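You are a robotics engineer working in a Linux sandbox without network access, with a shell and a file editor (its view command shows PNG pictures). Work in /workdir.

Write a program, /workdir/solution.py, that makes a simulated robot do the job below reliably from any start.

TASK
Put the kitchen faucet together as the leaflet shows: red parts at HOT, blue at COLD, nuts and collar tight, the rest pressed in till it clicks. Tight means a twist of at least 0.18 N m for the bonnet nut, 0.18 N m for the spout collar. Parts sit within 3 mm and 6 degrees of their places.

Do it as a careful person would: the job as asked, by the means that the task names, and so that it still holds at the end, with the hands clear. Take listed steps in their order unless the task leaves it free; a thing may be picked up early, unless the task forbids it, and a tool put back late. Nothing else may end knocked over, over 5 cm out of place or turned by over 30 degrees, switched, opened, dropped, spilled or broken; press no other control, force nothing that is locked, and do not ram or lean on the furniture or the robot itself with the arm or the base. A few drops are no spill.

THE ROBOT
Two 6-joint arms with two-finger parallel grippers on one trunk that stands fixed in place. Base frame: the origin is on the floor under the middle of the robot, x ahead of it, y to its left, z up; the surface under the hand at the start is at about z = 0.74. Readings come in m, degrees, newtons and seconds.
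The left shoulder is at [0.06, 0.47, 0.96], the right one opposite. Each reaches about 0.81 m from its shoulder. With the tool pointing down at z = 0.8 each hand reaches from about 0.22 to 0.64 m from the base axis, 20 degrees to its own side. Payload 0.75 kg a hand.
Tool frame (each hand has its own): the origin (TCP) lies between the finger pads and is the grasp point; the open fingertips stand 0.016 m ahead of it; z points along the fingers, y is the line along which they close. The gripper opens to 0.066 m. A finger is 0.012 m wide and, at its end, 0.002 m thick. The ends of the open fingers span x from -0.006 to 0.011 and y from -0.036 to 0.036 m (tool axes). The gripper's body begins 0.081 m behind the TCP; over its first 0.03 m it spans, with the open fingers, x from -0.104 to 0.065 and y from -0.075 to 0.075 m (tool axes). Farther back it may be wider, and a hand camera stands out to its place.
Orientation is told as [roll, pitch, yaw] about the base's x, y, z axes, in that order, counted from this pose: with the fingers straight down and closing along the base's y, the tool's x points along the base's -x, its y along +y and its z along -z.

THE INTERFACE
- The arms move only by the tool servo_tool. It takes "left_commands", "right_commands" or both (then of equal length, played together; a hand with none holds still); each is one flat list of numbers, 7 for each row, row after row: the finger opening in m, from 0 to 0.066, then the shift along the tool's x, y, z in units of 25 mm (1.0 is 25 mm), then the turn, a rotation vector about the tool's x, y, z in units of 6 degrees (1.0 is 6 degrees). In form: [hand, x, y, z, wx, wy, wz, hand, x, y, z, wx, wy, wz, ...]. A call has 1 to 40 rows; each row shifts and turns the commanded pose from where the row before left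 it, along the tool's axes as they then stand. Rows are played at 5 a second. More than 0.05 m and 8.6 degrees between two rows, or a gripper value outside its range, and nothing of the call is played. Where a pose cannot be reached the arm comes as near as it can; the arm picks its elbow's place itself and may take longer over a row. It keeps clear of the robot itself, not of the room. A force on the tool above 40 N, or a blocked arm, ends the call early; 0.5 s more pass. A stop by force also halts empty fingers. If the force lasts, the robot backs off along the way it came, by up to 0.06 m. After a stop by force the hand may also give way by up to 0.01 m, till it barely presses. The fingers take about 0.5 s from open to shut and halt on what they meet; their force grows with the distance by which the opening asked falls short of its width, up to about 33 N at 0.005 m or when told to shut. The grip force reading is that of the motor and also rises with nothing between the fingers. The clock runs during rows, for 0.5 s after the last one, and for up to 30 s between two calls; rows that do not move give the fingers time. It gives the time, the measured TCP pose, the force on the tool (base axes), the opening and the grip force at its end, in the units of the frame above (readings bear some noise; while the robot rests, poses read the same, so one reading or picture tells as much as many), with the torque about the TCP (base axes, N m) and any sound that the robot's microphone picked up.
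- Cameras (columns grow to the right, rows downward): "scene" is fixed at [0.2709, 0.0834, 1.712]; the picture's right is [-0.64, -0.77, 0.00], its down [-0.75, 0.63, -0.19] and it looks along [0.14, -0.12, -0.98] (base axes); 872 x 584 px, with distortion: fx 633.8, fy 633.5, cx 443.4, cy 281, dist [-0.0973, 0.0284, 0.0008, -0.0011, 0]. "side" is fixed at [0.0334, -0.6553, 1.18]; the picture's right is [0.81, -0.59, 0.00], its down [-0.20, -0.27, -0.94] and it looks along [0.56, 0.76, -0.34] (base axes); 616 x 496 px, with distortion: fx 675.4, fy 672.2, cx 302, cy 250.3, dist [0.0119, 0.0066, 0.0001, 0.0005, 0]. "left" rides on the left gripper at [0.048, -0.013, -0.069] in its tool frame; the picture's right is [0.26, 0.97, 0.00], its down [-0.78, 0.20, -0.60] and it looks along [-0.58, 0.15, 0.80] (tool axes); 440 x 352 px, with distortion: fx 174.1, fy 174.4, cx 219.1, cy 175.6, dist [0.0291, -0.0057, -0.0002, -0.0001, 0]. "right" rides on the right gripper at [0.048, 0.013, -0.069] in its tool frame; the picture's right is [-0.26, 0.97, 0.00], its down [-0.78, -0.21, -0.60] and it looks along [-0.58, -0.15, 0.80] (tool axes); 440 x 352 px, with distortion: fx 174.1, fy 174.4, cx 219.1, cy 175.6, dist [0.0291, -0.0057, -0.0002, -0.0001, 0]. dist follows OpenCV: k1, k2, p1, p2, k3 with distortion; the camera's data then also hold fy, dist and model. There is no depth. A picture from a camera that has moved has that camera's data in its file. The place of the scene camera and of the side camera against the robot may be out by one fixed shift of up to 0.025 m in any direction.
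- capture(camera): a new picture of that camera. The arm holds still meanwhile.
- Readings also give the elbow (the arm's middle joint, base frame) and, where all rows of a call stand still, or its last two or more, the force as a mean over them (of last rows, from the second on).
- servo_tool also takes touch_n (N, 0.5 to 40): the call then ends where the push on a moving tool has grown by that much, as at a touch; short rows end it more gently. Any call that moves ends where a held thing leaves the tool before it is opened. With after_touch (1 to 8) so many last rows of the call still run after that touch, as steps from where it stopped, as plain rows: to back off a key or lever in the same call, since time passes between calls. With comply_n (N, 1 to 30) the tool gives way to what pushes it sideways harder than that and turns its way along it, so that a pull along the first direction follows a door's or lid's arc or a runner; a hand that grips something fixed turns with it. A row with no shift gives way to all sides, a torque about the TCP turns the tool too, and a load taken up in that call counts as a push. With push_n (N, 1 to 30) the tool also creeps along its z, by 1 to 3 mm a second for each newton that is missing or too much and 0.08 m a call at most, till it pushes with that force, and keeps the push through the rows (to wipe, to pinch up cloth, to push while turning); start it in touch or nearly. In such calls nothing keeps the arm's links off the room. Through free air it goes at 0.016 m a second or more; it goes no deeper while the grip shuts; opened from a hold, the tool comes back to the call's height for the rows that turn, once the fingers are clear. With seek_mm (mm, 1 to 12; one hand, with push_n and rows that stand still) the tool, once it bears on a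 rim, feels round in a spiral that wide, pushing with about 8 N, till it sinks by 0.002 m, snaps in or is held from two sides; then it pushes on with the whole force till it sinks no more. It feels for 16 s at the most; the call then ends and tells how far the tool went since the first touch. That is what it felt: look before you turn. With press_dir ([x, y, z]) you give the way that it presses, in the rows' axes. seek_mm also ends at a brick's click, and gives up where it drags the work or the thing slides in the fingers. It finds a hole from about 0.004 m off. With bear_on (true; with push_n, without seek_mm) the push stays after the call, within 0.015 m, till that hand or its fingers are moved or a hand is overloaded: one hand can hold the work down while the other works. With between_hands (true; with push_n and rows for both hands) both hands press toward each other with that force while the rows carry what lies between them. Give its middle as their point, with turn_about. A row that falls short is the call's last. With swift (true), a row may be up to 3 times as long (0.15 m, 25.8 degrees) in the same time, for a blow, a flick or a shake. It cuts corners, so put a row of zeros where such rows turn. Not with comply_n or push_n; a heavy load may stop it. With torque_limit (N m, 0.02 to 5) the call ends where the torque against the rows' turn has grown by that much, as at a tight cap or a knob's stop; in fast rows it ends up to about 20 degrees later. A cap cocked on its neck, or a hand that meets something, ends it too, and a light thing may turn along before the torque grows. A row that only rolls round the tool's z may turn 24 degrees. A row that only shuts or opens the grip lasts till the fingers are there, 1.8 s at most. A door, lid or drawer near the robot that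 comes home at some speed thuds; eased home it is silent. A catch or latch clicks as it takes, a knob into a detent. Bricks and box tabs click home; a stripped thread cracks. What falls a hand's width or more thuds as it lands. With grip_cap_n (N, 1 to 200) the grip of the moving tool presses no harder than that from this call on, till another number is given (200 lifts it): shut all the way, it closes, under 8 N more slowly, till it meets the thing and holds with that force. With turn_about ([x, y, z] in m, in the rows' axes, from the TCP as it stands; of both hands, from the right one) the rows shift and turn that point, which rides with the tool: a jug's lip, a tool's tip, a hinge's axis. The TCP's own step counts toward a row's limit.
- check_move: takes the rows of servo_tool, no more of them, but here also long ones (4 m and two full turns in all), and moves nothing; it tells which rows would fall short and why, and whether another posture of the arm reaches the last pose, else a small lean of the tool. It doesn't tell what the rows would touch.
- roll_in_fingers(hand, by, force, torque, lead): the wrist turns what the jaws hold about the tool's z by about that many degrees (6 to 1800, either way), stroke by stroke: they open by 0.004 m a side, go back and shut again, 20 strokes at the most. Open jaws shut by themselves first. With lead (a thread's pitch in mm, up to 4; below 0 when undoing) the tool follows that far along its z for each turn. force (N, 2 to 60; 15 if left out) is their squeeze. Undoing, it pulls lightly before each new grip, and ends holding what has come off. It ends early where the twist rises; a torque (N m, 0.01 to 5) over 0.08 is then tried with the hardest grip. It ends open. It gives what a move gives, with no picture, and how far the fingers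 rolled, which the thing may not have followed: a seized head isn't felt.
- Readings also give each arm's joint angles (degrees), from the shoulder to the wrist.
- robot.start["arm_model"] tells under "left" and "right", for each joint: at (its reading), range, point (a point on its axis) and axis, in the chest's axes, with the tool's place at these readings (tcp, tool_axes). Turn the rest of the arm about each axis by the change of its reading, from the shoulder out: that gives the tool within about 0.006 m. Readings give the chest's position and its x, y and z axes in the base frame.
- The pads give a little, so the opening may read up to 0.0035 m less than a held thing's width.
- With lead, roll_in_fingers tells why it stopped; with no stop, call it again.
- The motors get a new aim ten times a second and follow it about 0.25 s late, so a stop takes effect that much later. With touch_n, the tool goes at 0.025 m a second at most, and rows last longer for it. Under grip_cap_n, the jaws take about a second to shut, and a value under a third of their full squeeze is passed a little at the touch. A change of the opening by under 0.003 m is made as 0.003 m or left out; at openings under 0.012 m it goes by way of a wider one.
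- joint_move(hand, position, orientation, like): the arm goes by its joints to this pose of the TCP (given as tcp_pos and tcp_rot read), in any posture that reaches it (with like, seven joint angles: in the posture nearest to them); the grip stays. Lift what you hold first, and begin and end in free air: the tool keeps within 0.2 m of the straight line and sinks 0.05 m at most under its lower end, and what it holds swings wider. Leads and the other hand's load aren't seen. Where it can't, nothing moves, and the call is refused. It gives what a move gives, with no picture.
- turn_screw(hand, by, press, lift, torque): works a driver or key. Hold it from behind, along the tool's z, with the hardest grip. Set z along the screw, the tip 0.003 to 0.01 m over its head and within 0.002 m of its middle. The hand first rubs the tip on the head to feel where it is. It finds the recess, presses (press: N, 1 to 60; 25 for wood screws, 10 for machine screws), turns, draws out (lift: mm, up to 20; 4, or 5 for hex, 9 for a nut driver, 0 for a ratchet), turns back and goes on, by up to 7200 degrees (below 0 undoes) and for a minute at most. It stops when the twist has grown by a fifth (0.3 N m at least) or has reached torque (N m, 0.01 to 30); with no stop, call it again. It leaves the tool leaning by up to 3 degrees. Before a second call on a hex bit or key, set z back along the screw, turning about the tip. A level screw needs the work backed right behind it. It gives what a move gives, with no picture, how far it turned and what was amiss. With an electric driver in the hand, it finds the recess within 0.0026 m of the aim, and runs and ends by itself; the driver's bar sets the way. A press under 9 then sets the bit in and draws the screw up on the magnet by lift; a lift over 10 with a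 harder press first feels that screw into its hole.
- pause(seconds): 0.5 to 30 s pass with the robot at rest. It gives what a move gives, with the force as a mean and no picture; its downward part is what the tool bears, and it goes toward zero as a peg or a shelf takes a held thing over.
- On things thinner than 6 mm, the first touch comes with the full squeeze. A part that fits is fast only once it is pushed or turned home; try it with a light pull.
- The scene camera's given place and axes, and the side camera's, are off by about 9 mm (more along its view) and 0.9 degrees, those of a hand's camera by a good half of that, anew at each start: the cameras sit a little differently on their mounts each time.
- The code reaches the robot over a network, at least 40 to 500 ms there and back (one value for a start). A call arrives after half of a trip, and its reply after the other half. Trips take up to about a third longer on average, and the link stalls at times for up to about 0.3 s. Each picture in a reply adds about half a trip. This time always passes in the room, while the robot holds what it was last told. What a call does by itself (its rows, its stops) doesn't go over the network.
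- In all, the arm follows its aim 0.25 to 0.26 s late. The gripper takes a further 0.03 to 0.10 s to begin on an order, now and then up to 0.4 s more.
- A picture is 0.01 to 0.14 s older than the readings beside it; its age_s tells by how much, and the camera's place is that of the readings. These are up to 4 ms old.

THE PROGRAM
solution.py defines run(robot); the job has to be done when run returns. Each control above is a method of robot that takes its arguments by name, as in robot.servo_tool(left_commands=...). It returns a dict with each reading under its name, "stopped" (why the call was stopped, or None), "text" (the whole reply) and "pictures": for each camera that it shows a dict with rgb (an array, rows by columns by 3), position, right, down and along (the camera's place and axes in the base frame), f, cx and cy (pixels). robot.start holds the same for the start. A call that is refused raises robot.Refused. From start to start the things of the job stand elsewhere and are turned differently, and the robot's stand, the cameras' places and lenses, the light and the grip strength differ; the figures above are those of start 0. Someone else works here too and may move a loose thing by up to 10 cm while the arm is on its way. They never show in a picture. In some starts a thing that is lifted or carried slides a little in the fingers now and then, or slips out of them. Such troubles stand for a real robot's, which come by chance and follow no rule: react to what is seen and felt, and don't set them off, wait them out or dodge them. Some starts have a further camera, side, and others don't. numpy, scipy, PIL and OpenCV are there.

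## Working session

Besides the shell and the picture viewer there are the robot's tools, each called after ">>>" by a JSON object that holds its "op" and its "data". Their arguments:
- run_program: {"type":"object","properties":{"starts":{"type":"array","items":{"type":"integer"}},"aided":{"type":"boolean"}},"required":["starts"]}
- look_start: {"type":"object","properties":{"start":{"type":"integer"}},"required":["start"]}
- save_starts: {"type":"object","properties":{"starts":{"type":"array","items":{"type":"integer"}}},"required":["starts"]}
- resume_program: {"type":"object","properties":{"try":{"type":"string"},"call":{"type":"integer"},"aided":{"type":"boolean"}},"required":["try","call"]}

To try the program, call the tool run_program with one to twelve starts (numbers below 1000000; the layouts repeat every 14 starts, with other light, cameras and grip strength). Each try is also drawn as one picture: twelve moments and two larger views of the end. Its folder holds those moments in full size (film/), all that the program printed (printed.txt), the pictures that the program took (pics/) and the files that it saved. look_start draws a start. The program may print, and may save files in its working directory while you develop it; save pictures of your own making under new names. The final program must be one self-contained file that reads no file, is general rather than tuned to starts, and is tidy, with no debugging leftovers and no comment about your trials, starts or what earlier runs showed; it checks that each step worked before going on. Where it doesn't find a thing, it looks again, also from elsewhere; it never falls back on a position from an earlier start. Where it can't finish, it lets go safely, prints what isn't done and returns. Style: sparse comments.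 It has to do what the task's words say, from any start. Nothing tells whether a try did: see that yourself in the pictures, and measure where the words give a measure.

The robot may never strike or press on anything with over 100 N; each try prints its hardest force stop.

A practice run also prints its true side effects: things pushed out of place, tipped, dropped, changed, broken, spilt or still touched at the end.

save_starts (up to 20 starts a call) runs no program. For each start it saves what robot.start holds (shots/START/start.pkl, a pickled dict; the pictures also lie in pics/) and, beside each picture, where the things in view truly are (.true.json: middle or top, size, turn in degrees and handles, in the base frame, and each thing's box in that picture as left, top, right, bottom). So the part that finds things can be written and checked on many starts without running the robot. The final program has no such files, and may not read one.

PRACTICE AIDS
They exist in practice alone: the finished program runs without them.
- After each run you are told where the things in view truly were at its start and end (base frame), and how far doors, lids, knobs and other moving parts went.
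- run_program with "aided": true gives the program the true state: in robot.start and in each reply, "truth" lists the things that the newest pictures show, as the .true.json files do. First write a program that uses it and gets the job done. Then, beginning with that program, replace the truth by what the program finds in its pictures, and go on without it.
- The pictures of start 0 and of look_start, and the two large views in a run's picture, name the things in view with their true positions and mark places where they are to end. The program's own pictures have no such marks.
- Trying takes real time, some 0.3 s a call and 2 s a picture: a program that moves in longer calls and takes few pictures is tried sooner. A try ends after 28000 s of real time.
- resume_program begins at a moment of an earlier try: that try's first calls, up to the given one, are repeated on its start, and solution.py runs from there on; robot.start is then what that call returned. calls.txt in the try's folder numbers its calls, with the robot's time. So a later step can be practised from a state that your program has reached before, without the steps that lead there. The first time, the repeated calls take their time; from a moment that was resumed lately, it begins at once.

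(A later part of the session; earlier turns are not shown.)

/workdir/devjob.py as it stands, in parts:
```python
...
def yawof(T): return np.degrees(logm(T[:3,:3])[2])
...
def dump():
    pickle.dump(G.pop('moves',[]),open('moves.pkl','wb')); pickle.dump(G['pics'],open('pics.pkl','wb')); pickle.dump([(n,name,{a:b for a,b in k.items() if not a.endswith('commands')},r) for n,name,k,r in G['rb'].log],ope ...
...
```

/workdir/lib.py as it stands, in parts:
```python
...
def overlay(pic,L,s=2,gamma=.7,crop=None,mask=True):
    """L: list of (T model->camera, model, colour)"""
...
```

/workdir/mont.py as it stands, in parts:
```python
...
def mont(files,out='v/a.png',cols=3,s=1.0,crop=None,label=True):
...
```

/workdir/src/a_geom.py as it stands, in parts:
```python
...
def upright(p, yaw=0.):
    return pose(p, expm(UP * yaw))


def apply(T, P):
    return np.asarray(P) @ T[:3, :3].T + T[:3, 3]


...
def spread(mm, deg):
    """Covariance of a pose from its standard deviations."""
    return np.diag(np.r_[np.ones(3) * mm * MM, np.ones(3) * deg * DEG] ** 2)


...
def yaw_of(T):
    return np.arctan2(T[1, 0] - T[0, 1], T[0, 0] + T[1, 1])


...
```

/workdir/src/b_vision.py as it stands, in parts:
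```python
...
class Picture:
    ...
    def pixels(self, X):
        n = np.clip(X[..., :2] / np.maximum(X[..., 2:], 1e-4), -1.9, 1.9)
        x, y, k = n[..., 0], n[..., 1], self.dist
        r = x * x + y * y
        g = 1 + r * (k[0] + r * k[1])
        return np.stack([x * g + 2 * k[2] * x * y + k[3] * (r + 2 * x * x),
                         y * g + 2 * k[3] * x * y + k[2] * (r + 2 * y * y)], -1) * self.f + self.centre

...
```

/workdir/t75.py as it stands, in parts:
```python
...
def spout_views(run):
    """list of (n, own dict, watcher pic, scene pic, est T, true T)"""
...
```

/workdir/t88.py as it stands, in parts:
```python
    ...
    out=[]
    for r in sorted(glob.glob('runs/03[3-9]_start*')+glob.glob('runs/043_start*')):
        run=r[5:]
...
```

View /workdir/v/a.png

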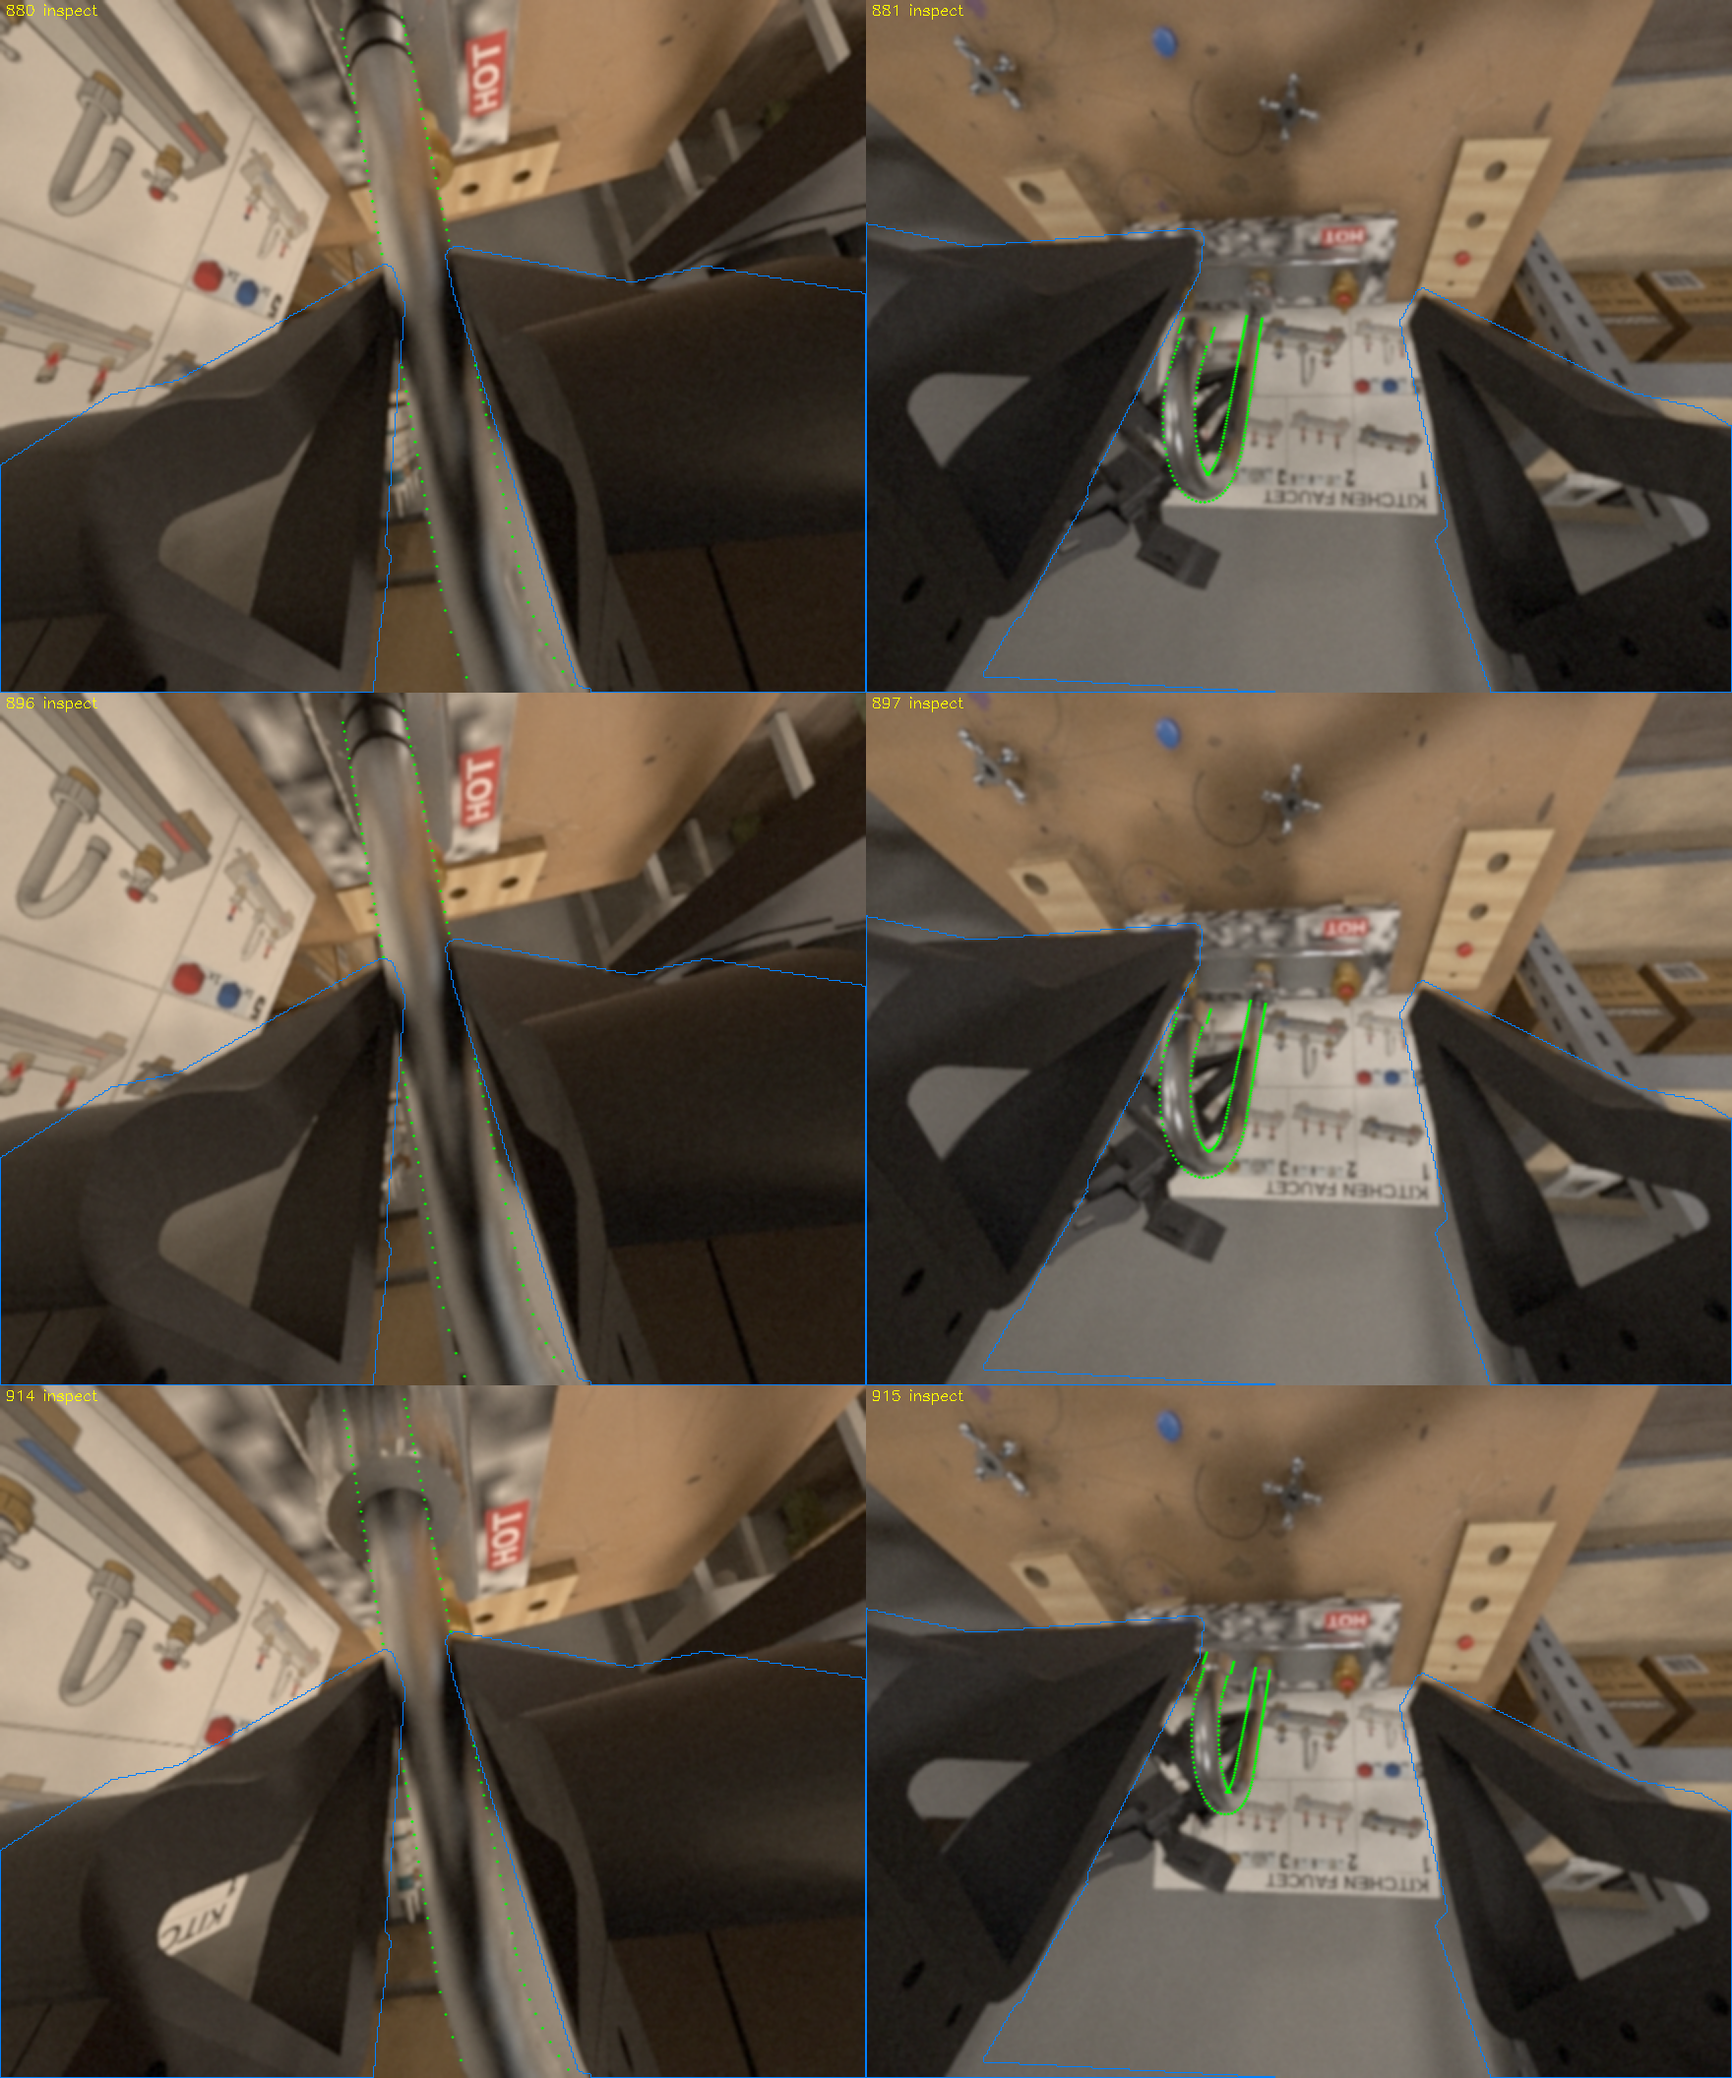

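```bash
cd /workdir && grep "FINAL spout |" runs/03[3-9]*/out.txt runs/043*/out.txt | awk '$(NF-2)>1' ; cat t67.py t76.py t77.py
```

```text
runs/035_start79/out.txt:FINAL spout | true-est [29.9 -190.6 -67.0] yaw 3 tilt 1
runs/035_start84/out.txt:FINAL spout | true-est [1.7 -0.0 0.0] yaw 4 tilt 0
runs/043_start101/out.txt:FINAL spout | true-est [39.6 -186.8 -67.0] yaw 8 tilt 1
runs/043_start107/out.txt:FINAL spout | true-est [2.0 -0.2 0.0] yaw 3 tilt 0
from t64 import *
import glob
def rooms(run):
    R=[]
    for f in glob.glob(f'runs/{run}/ck_*.pkl'):
        n,ds,ex=U(open(f,'rb')).load(); R.append((n,ex['room']))
    return sorted(R,key=first)
if __name__=='__main__':
  run=sys.argv[1]; ns=[int(x) for x in sys.argv[2].split(',')]; s=int(sys.argv[3]) if len(sys.argv)>3 else 1
  R=rooms(run); ims=[]
  for d in pictures(run):
    if d['n'] in ns:
        room=([r for n,r in R if n<=d['n']] or [Room()])[-1]; pic=picture(run,d)
        if d['held'] is not None and d['L']:
            for hull in SHAPES[d['L'][0][0]].hulls(): pic.cover(apply(inv(d['eye'])@d['held'],hull),5)
        cov=4*adjoint(pic.T)@VIEW_NOISE@adjoint(pic.T).T
        f=Fit([(pic,pic.T)],room.faucet,np.eye(4),3*cov); print(d['n'],d['side'],d.get('ok'),f'{f.quality:.2f} {f.support:.0f}')
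        L=[(inv(pic.T)@f.T,room.faucet,(0,255,0))]+[(inv(pic.T)@T,SHAPES[k],(0,0,255)) for k,T in d['L']]
        im=overlay(pic,L,s); cv2.putText(im,f"{d['n']} {d['tag']}",(5,15),0,.5,(0,255,255),1); ims.append(im)
  mont(ims,cols=int(sys.argv[4]) if len(sys.argv)>4 else 2)
from t75 import *
ims=[]
for a in sys.argv[1:]:
    run,ns=a.split(':'); ns=[int(x) for x in ns.split(',')]
    for n,own,pic,sc,T,Tt,t in spout_views(run):
        if n in ns:
            p=picture(run,own); u=p.pixels(apply(inv(p.T)@Tt,[[0,0,.02]]))[0].astype(int); c=[max(u[0]-50,0),max(u[1]-50,0)]; c+=[c[0]+100,c[1]+100]
            ims.append(overlay(p,[],4,crop=c,mask=False)); ims.append(overlay(p,[(inv(p.T)@Tt,BARE_SPOUT,(0,0,255))],4,crop=c))
mont(ims,cols=4)
from devjob import *
import glob
def own_views(run):
    log=pickle.load(open(f'runs/{run}/log.pkl','rb')); tr={n:r.get('truth') for n,name,k,r in log}
    for d in pictures(run):
        if d['tag']=='inspect' and d['held'] is not None and d['L'] and 'SPOUT' in d['L'][0][0]:
            t=[t for t in tr[d['n']] if t['name']=='gooseneck spout']
            if t: yield d,picture(run,d),d['L'][0][1],t[0]
if __name__=='__main__':
    ims=[]; rows=[]
    for run in sys.argv[1:]:
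        for d,p,T,t in own_views(run):
            if t['foot_top_z'][0]>.85 and t['tilt']<=1:
                T=T.copy(); T[2,3]=t['foot_top_z'][0]; eye=apply(inv(T),p.T[:3,3]); zs=np.arange(-.004,.04,.0002); o=heading(bearing(eye))
                X=apply(inv(p.T)@T,o*.0089+zs[:,None]*UP); u=p.pixels(X); v=p.sample(u[None])[0].mean(1); g=np.gradient(np.log(v+10))
                pk=[(round(zs[i]*1000,1),int(g[i]*100)) for i in range(1,len(g)-1) if abs(g[i])>.04 and abs(g[i])>=abs(g[i-1]) and abs(g[i])>abs(g[i+1])]
                print(run,d['n'],[(float(a),b) for a,b in pk],f1(eye*1000))
                if len(ims)<6: ims.append(overlay(p,[(inv(p.T)@T,BARE_SPOUT,(0,0,255))],3,crop=[150,0,300,170]))
                break
    mont(ims,cols=3)
```

```bash
cd /workdir && cat > t89.py <<'E'
from t75 import *
if __name__=='__main__':
  for run in sys.argv[1:]:
    ims=[]
    for n,own,pic,sc,T,Tt,t in spout_views(run):
        print(run,n,'est',round(yawof(T),1),'true',t['yaw']+90,'scene',sc and (round(sc.fit.quality,2),round(sc.fit.support)))
        base=T@upright(0,(t['yaw']+90)*DEG-yaw_of(T))
        for name,V in(('watch',[(pic,pic.T)]),('scene',[(sc,sc.T)])):
            if V[0][0] is None: continue
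            fs=[Fit(V,BARE_SPOUT,base@upright(0,a*DEG),spread([1,1,1],[.5,.5,.01]),(2,1.5,1.5)) for a in range(-7,8)]
            print('   ',name,' '.join(f'{f.score:3.0f}' for f in fs))
        for p in (pic,sc):
            u=p.pixels(apply(inv(p.T)@T,[[-.055,0,.13]]))[0].astype(int); c=[max(u[0]-60,0),max(u[1]-60,0)]; c+=[c[0]+120,c[1]+120]
            ims.append(overlay(p,[(inv(p.T)@T,BARE_SPOUT,(0,0,255))],4,crop=c,mask=False))
    mont(ims,cols=4)
E
python t89.py 035_start84 043_start107
```

```text
035_start84 662 est -1.0 true 0.0 scene NoneTraceback (most recent call last):
  File "/workdir/t89.py", line 8, in <module>
    for name,V in(('watch',[(pic,pic.T)]),('scene',[(sc,sc.T)])):
                                                        ^^^^
AttributeError: 'NoneType' object has no attribute 'T'
```

View /workdir/v/a.png

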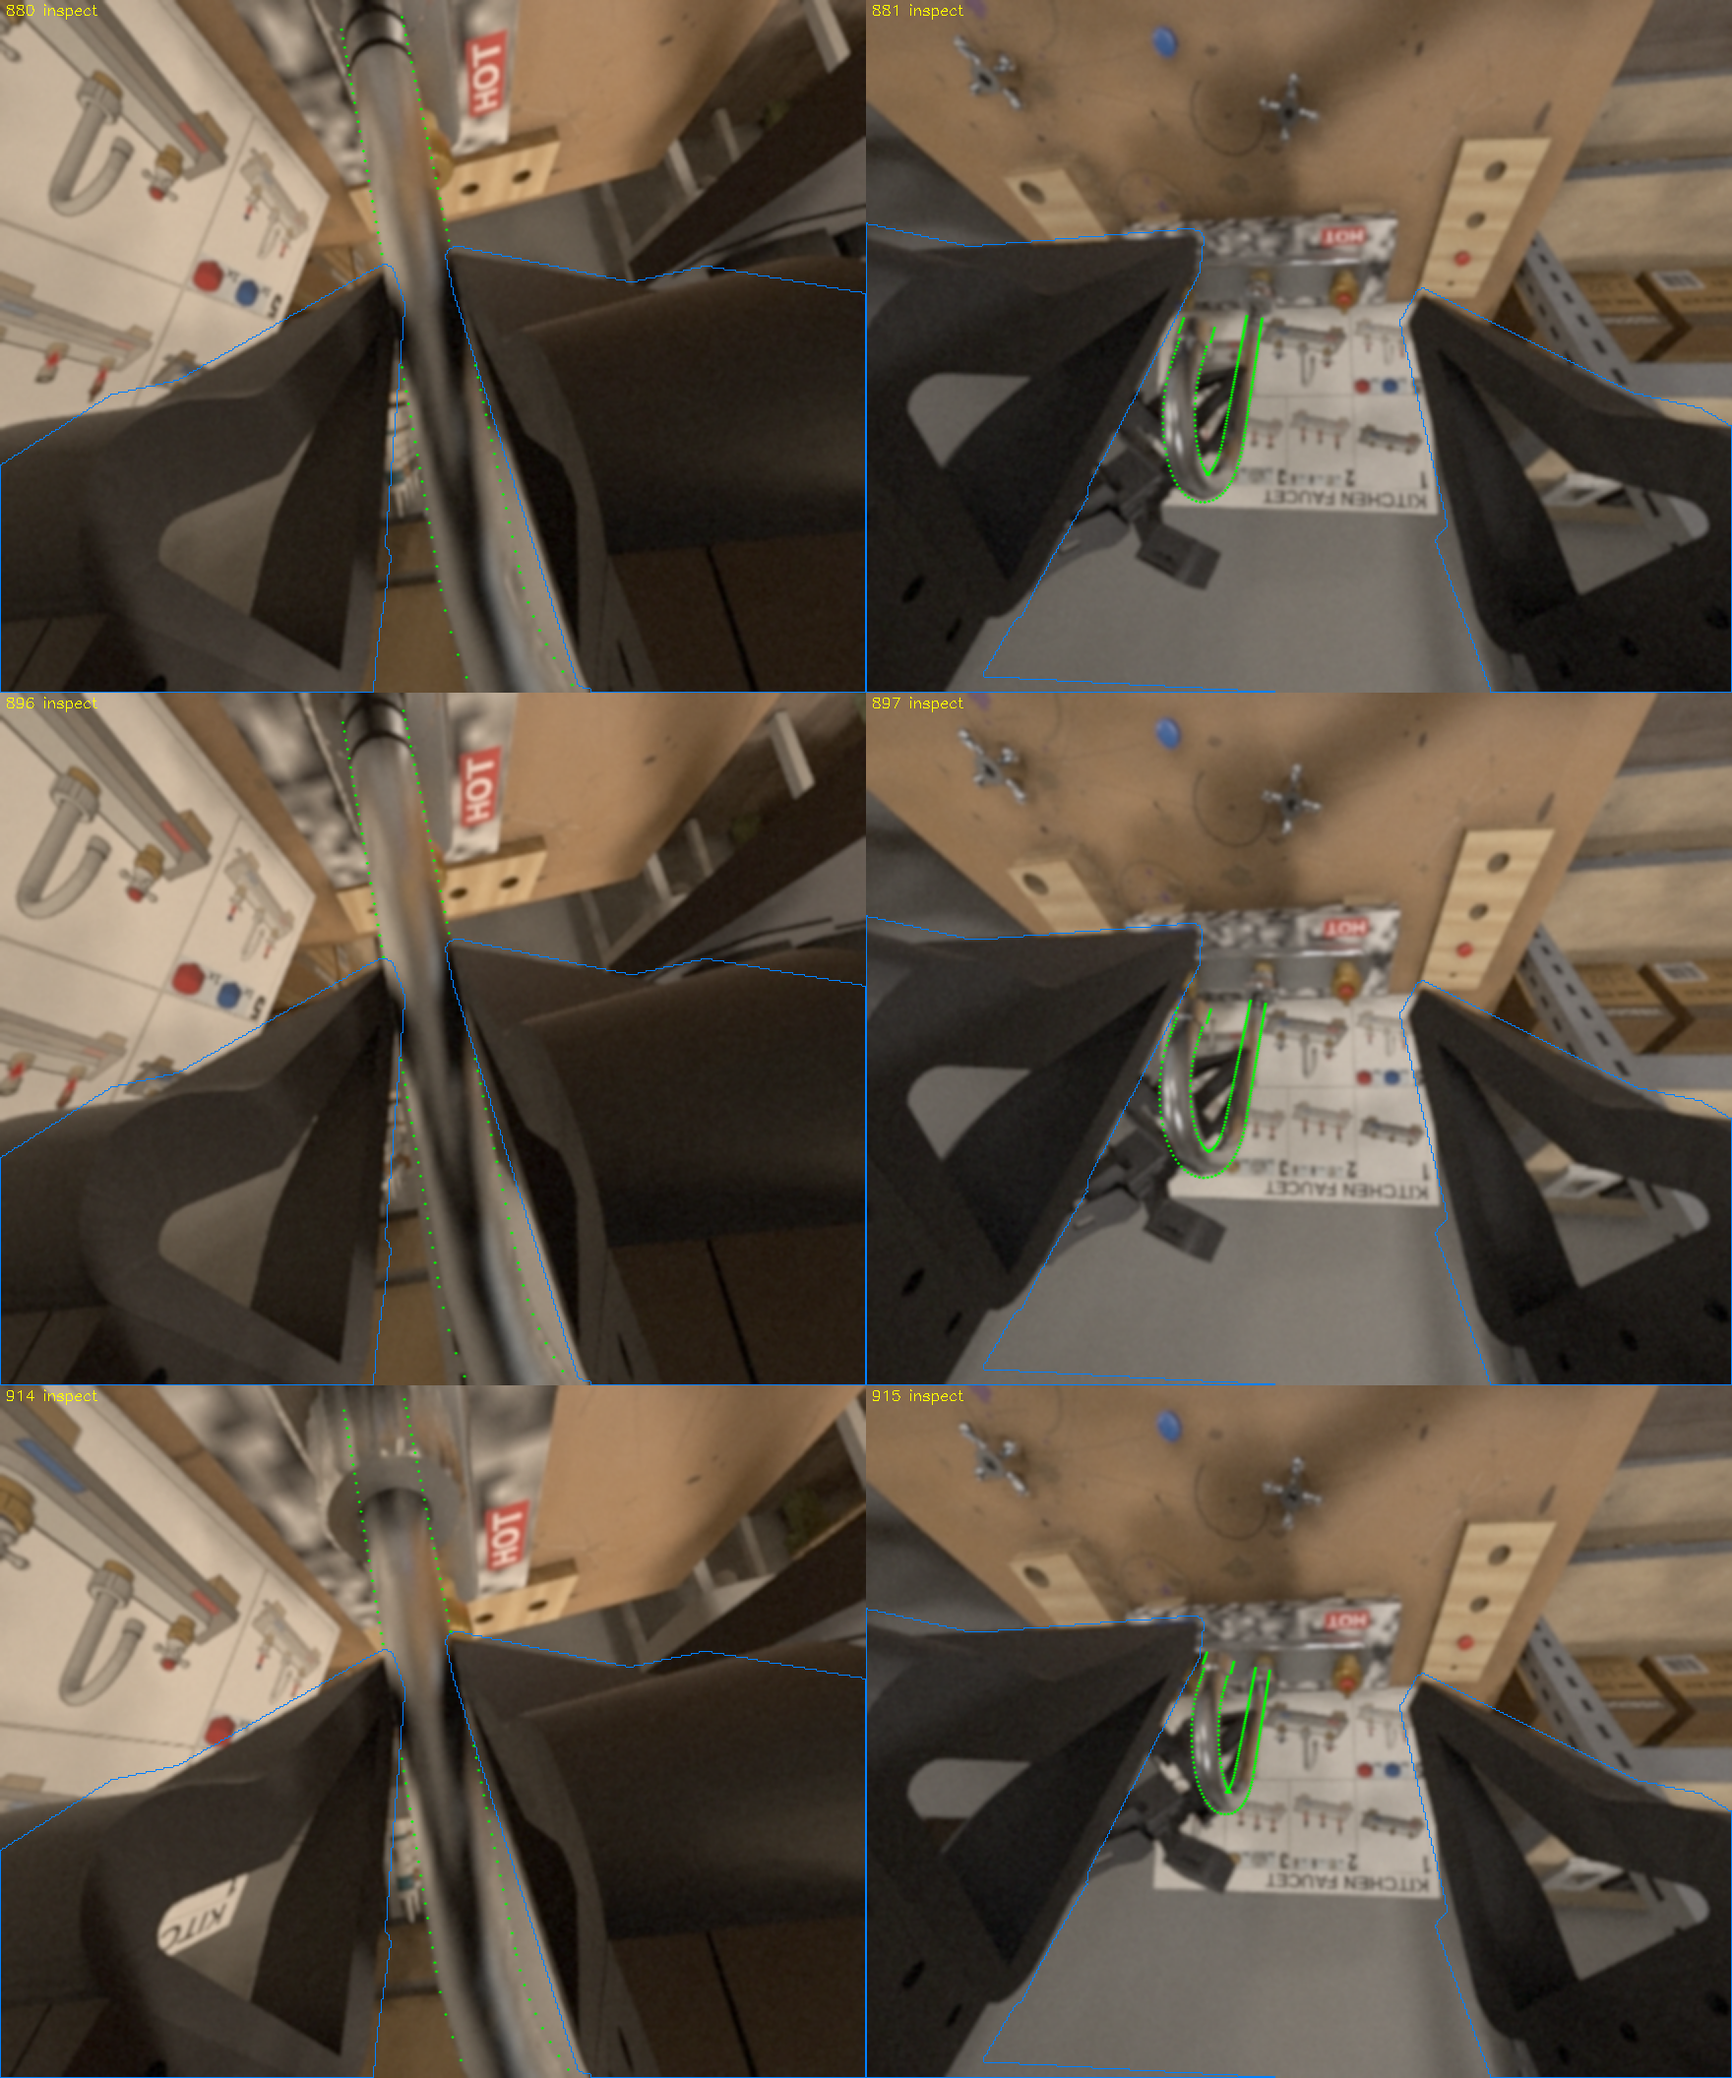

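```bash
cd /workdir && rm -f v/*.png; python t89.py 043_start107
```

```text
043_start107 881 est 2.3 true 4.0 scene (np.float64(0.67), 480)
    watch  62  57  63  62  57  88  85  53  56  50  50  55  52  53  45
    scene  60  65  72  77  57  58  62  58  55  58  67  70  61  56  55
043_start107 889 est -4.4 true 2.0 scene (np.float64(0.68), 485)
    watch  63  53  66  60  57  67  67  55  52  51  50  50  52  45  49
    scene  55  60  62  63  59  47  51  55  58  52  46  47  41  39  39
043_start107 897 est 5.2 true 7.0 scene (np.float64(0.66), 470)
    watch  65  64  64  70  88  83  75  76  69  60  54  66  59  56  54
    scene  70  69  44  49  50  48  49  51  58  59  61  54  49  42  48
043_start107 905 est -0.2 true 2.0 scene (np.float64(0.67), 477)
    watch  70  58  76  75  62  77  64  55  61  56  56  58  55  65  64
    scene  56  62  69  72  60  59  52  54  59  49  56  59  61  49  46
043_start107 915 est 0.5 true 2.0 scene (np.float64(0.63), 453)
    watch  31  28  31  29  36  50  53  33  33  32  29  30  29  24  26
    scene  66  65  64  57  50  51  52  51  58  59  54  56  47  47  48
043_start107 922 est -1.2 true 2.0 scene (np.float64(0.63), 451)
    watch  53  40  39  46  54  51  50  50  36  47  54  43  43  34  39
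    scene  52  50  53  58  61  63  65  56  45  49  52  60  57  50  47
```

View /workdir/v/a.png

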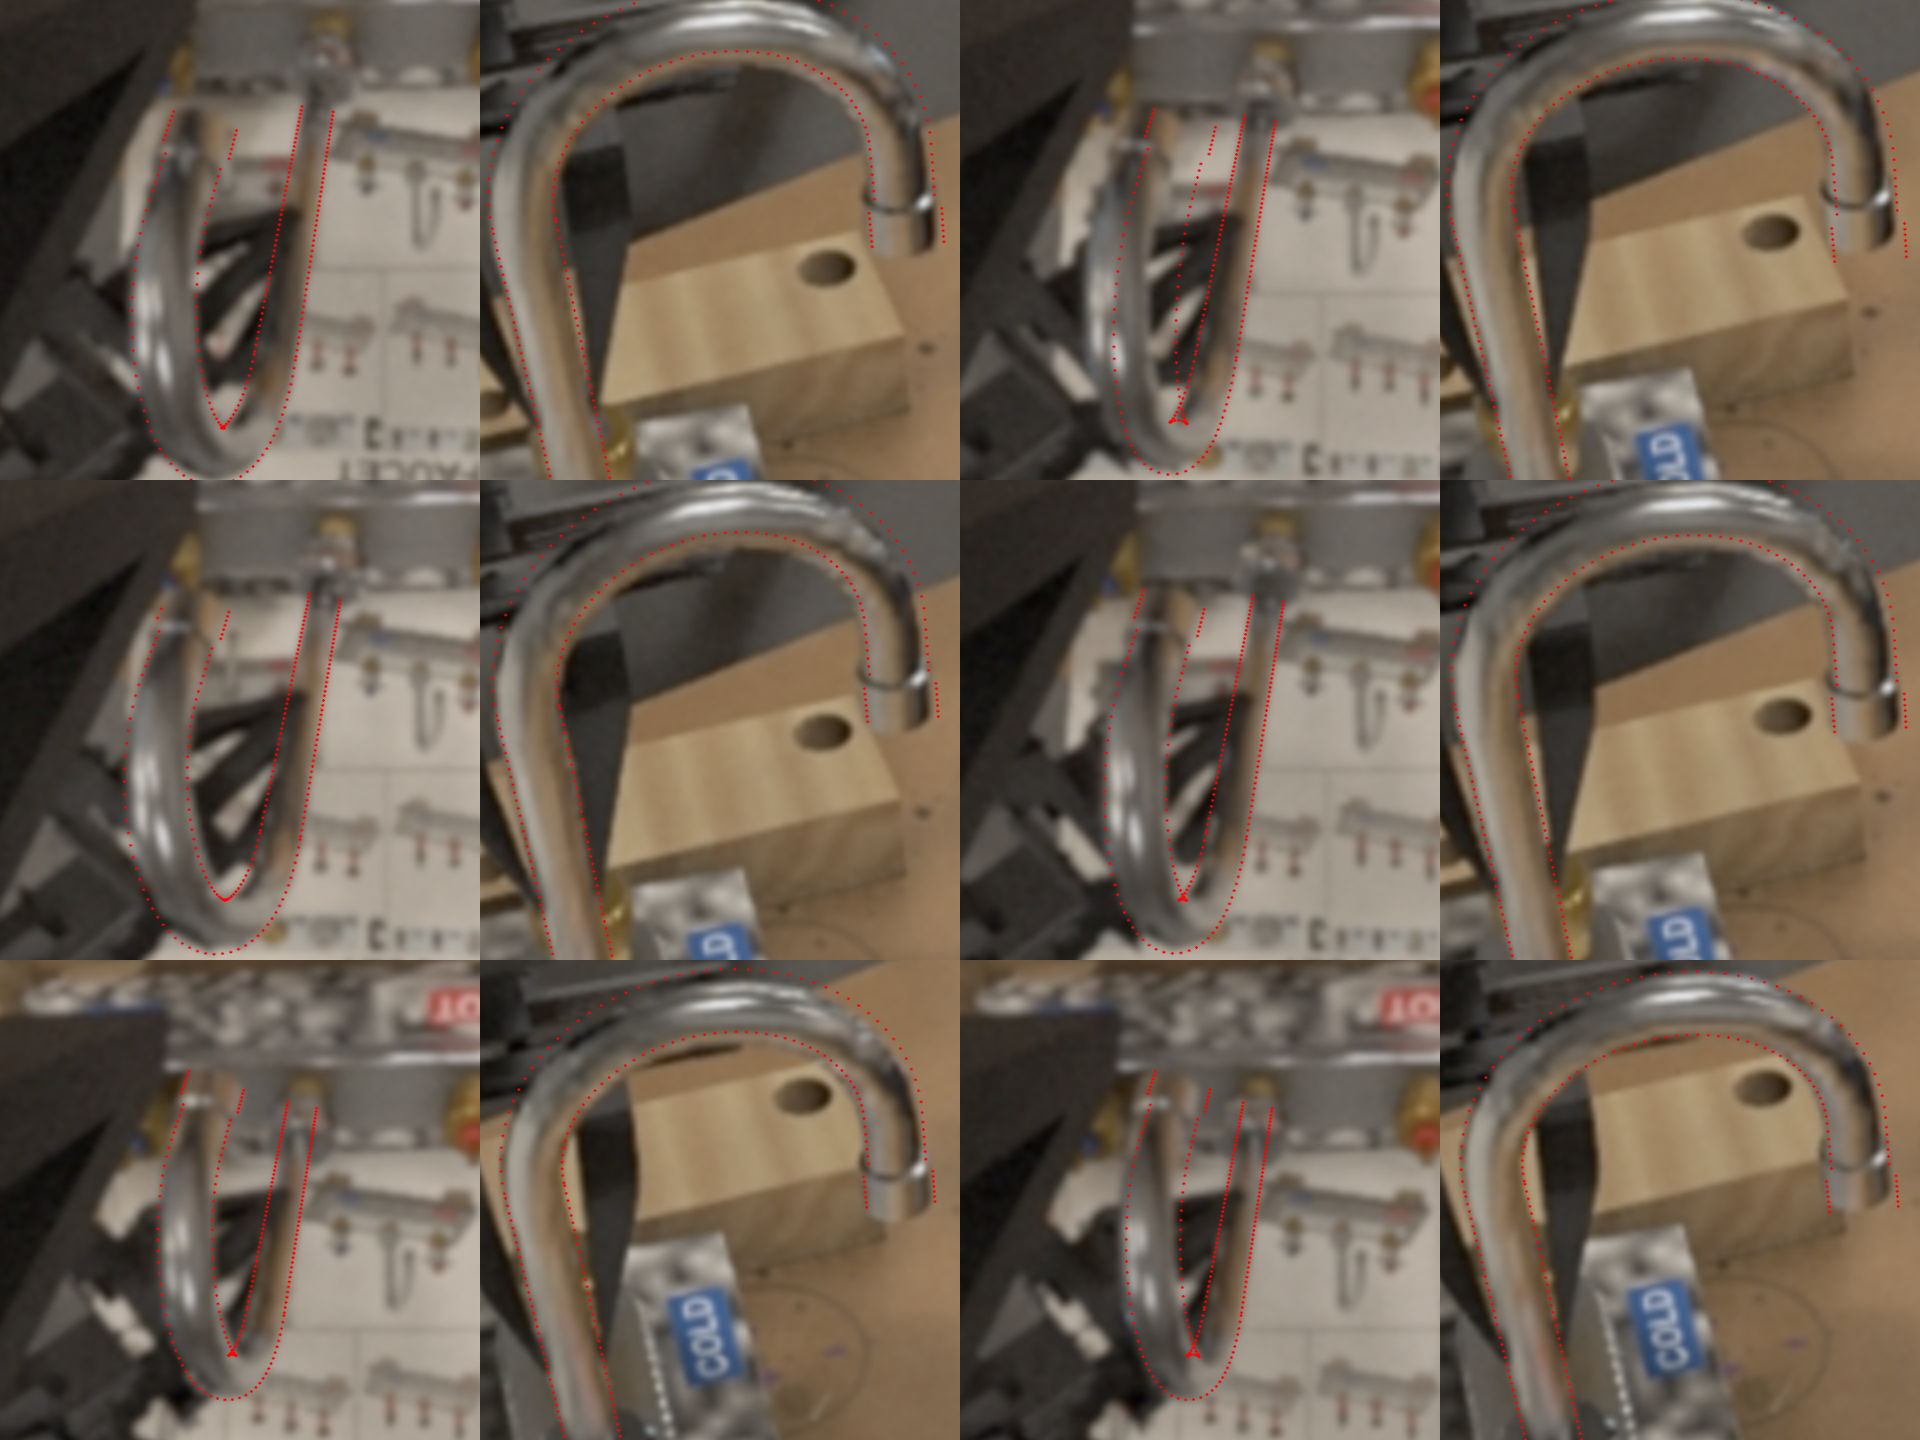

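```bash
cd /workdir && cat > t90.py <<'E'
from t75 import *
out=[]
for r in sorted(glob.glob('runs/03[69]_start*')+glob.glob('runs/043_start*')):
    run=r[5:]
    try: V=spout_views(run)
    except Exception as e: print(run,'skip',repr(e)[:60]); continue
    for n,own,pic,sc,T,Tt,t in V:
        if sc is None: continue
        for p in (pic,sc): p.__dict__.pop('known',None); p.__dict__.pop('fit',None)
        out.append((run,n,own,pic,sc,T,Tt,t))
pickle.dump(out,open('/tmp/sp.pkl','wb')); print(len(out))
for run in sorted({o[0] for o in out}): print(run,' '.join(f"{o[1]}:{yawof(o[5])-o[7]['yaw']-90:+.1f}" for o in out if o[0]==run))
E
python t90.py; ls -la /tmp/sp.pkl
```

```text
148
039_start79 782:-0.3 790:+0.3 797:-1.4 804:-0.8 814:-0.4 821:+0.0 828:-0.3 835:+0.1
039_start83 679:-1.5 686:-1.8 691:-1.5 698:-0.4 705:-0.6
039_start87 702:-0.0 710:-0.5 717:+0.3 724:-0.7 733:-0.7 740:-0.5 744:-0.2
039_start88 726:-0.8 734:-1.1 741:-0.6 748:-0.2 757:-0.9 765:-1.0 772:+0.1 779:-0.7
039_start89 742:-0.5 750:-1.7 757:-1.1 763:-1.9 768:-1.5 775:-1.0
039_start90 675:+0.0 683:-0.8 690:+0.0 695:-0.6 702:-0.5
039_start91 663:-2.8 671:-0.6 678:-0.1 685:-0.8 695:-0.5 702:-0.2
039_start92 704:-1.7 712:-0.6 719:-0.4 726:-1.2 733:-0.5 738:-0.0 745:-0.6
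039_start93 835:-1.2 843:-0.1 850:-0.3 859:-0.4 867:-0.9 874:-0.3 881:-0.1 889:-0.8 895:+0.5 902:+0.3
039_start94 710:-0.4 718:-0.4 725:-0.6 729:-0.6 734:-0.8 739:-0.4 745:+0.0
039_start95 689:-1.0 697:-1.2 705:-1.1 713:-0.3 727:-5.9 735:-1.1 742:-1.5 747:+0.6 754:+0.1 761:-0.1 768:-0.5
039_start96 752:-1.1 760:-0.1 767:-0.5 774:-1.0 779:-0.4 784:+0.1
043_start100 906:-0.8 914:-0.7 921:-0.5 928:-4.3 939:+3.6 947:+0.1 952:-1.1
043_start102 677:-0.8 683:-0.1 689:+1.6 696:-0.0 703:+0.2 710:-0.4
043_start103 694:+0.3 701:-0.5 706:-0.7 711:-0.2 718:-0.0
043_start104 682:-0.2 688:-0.6 693:-1.1 699:-1.4 702:-1.4
043_start105 668:-1.4 674:-0.8 680:-0.6 687:-0.4 694:-0.9
043_start106 722:-1.5 730:-0.2 737:-1.0 744:-0.9 753:-0.5 760:-0.7
043_start107 881:-1.7 889:-6.4 897:-1.8 905:-2.2 915:-1.5 922:-3.2
043_start108 706:+2.0 714:-0.0 721:-0.4 728:-0.5 737:-0.7 744:-0.3
043_start97 668:-0.2 676:-0.5 684:-0.2 690:-0.8 696:-0.1 703:-0.1 711:+0.1
043_start98 733:-0.3 741:-0.9 749:-0.4 755:-0.8 762:-0.3 769:-0.1
043_start99 700:-0.8 733:+0.5 736:-0.3
-rw-r--r-- 1 agent agent 1278091156 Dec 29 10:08 /tmp/sp.pkl
```

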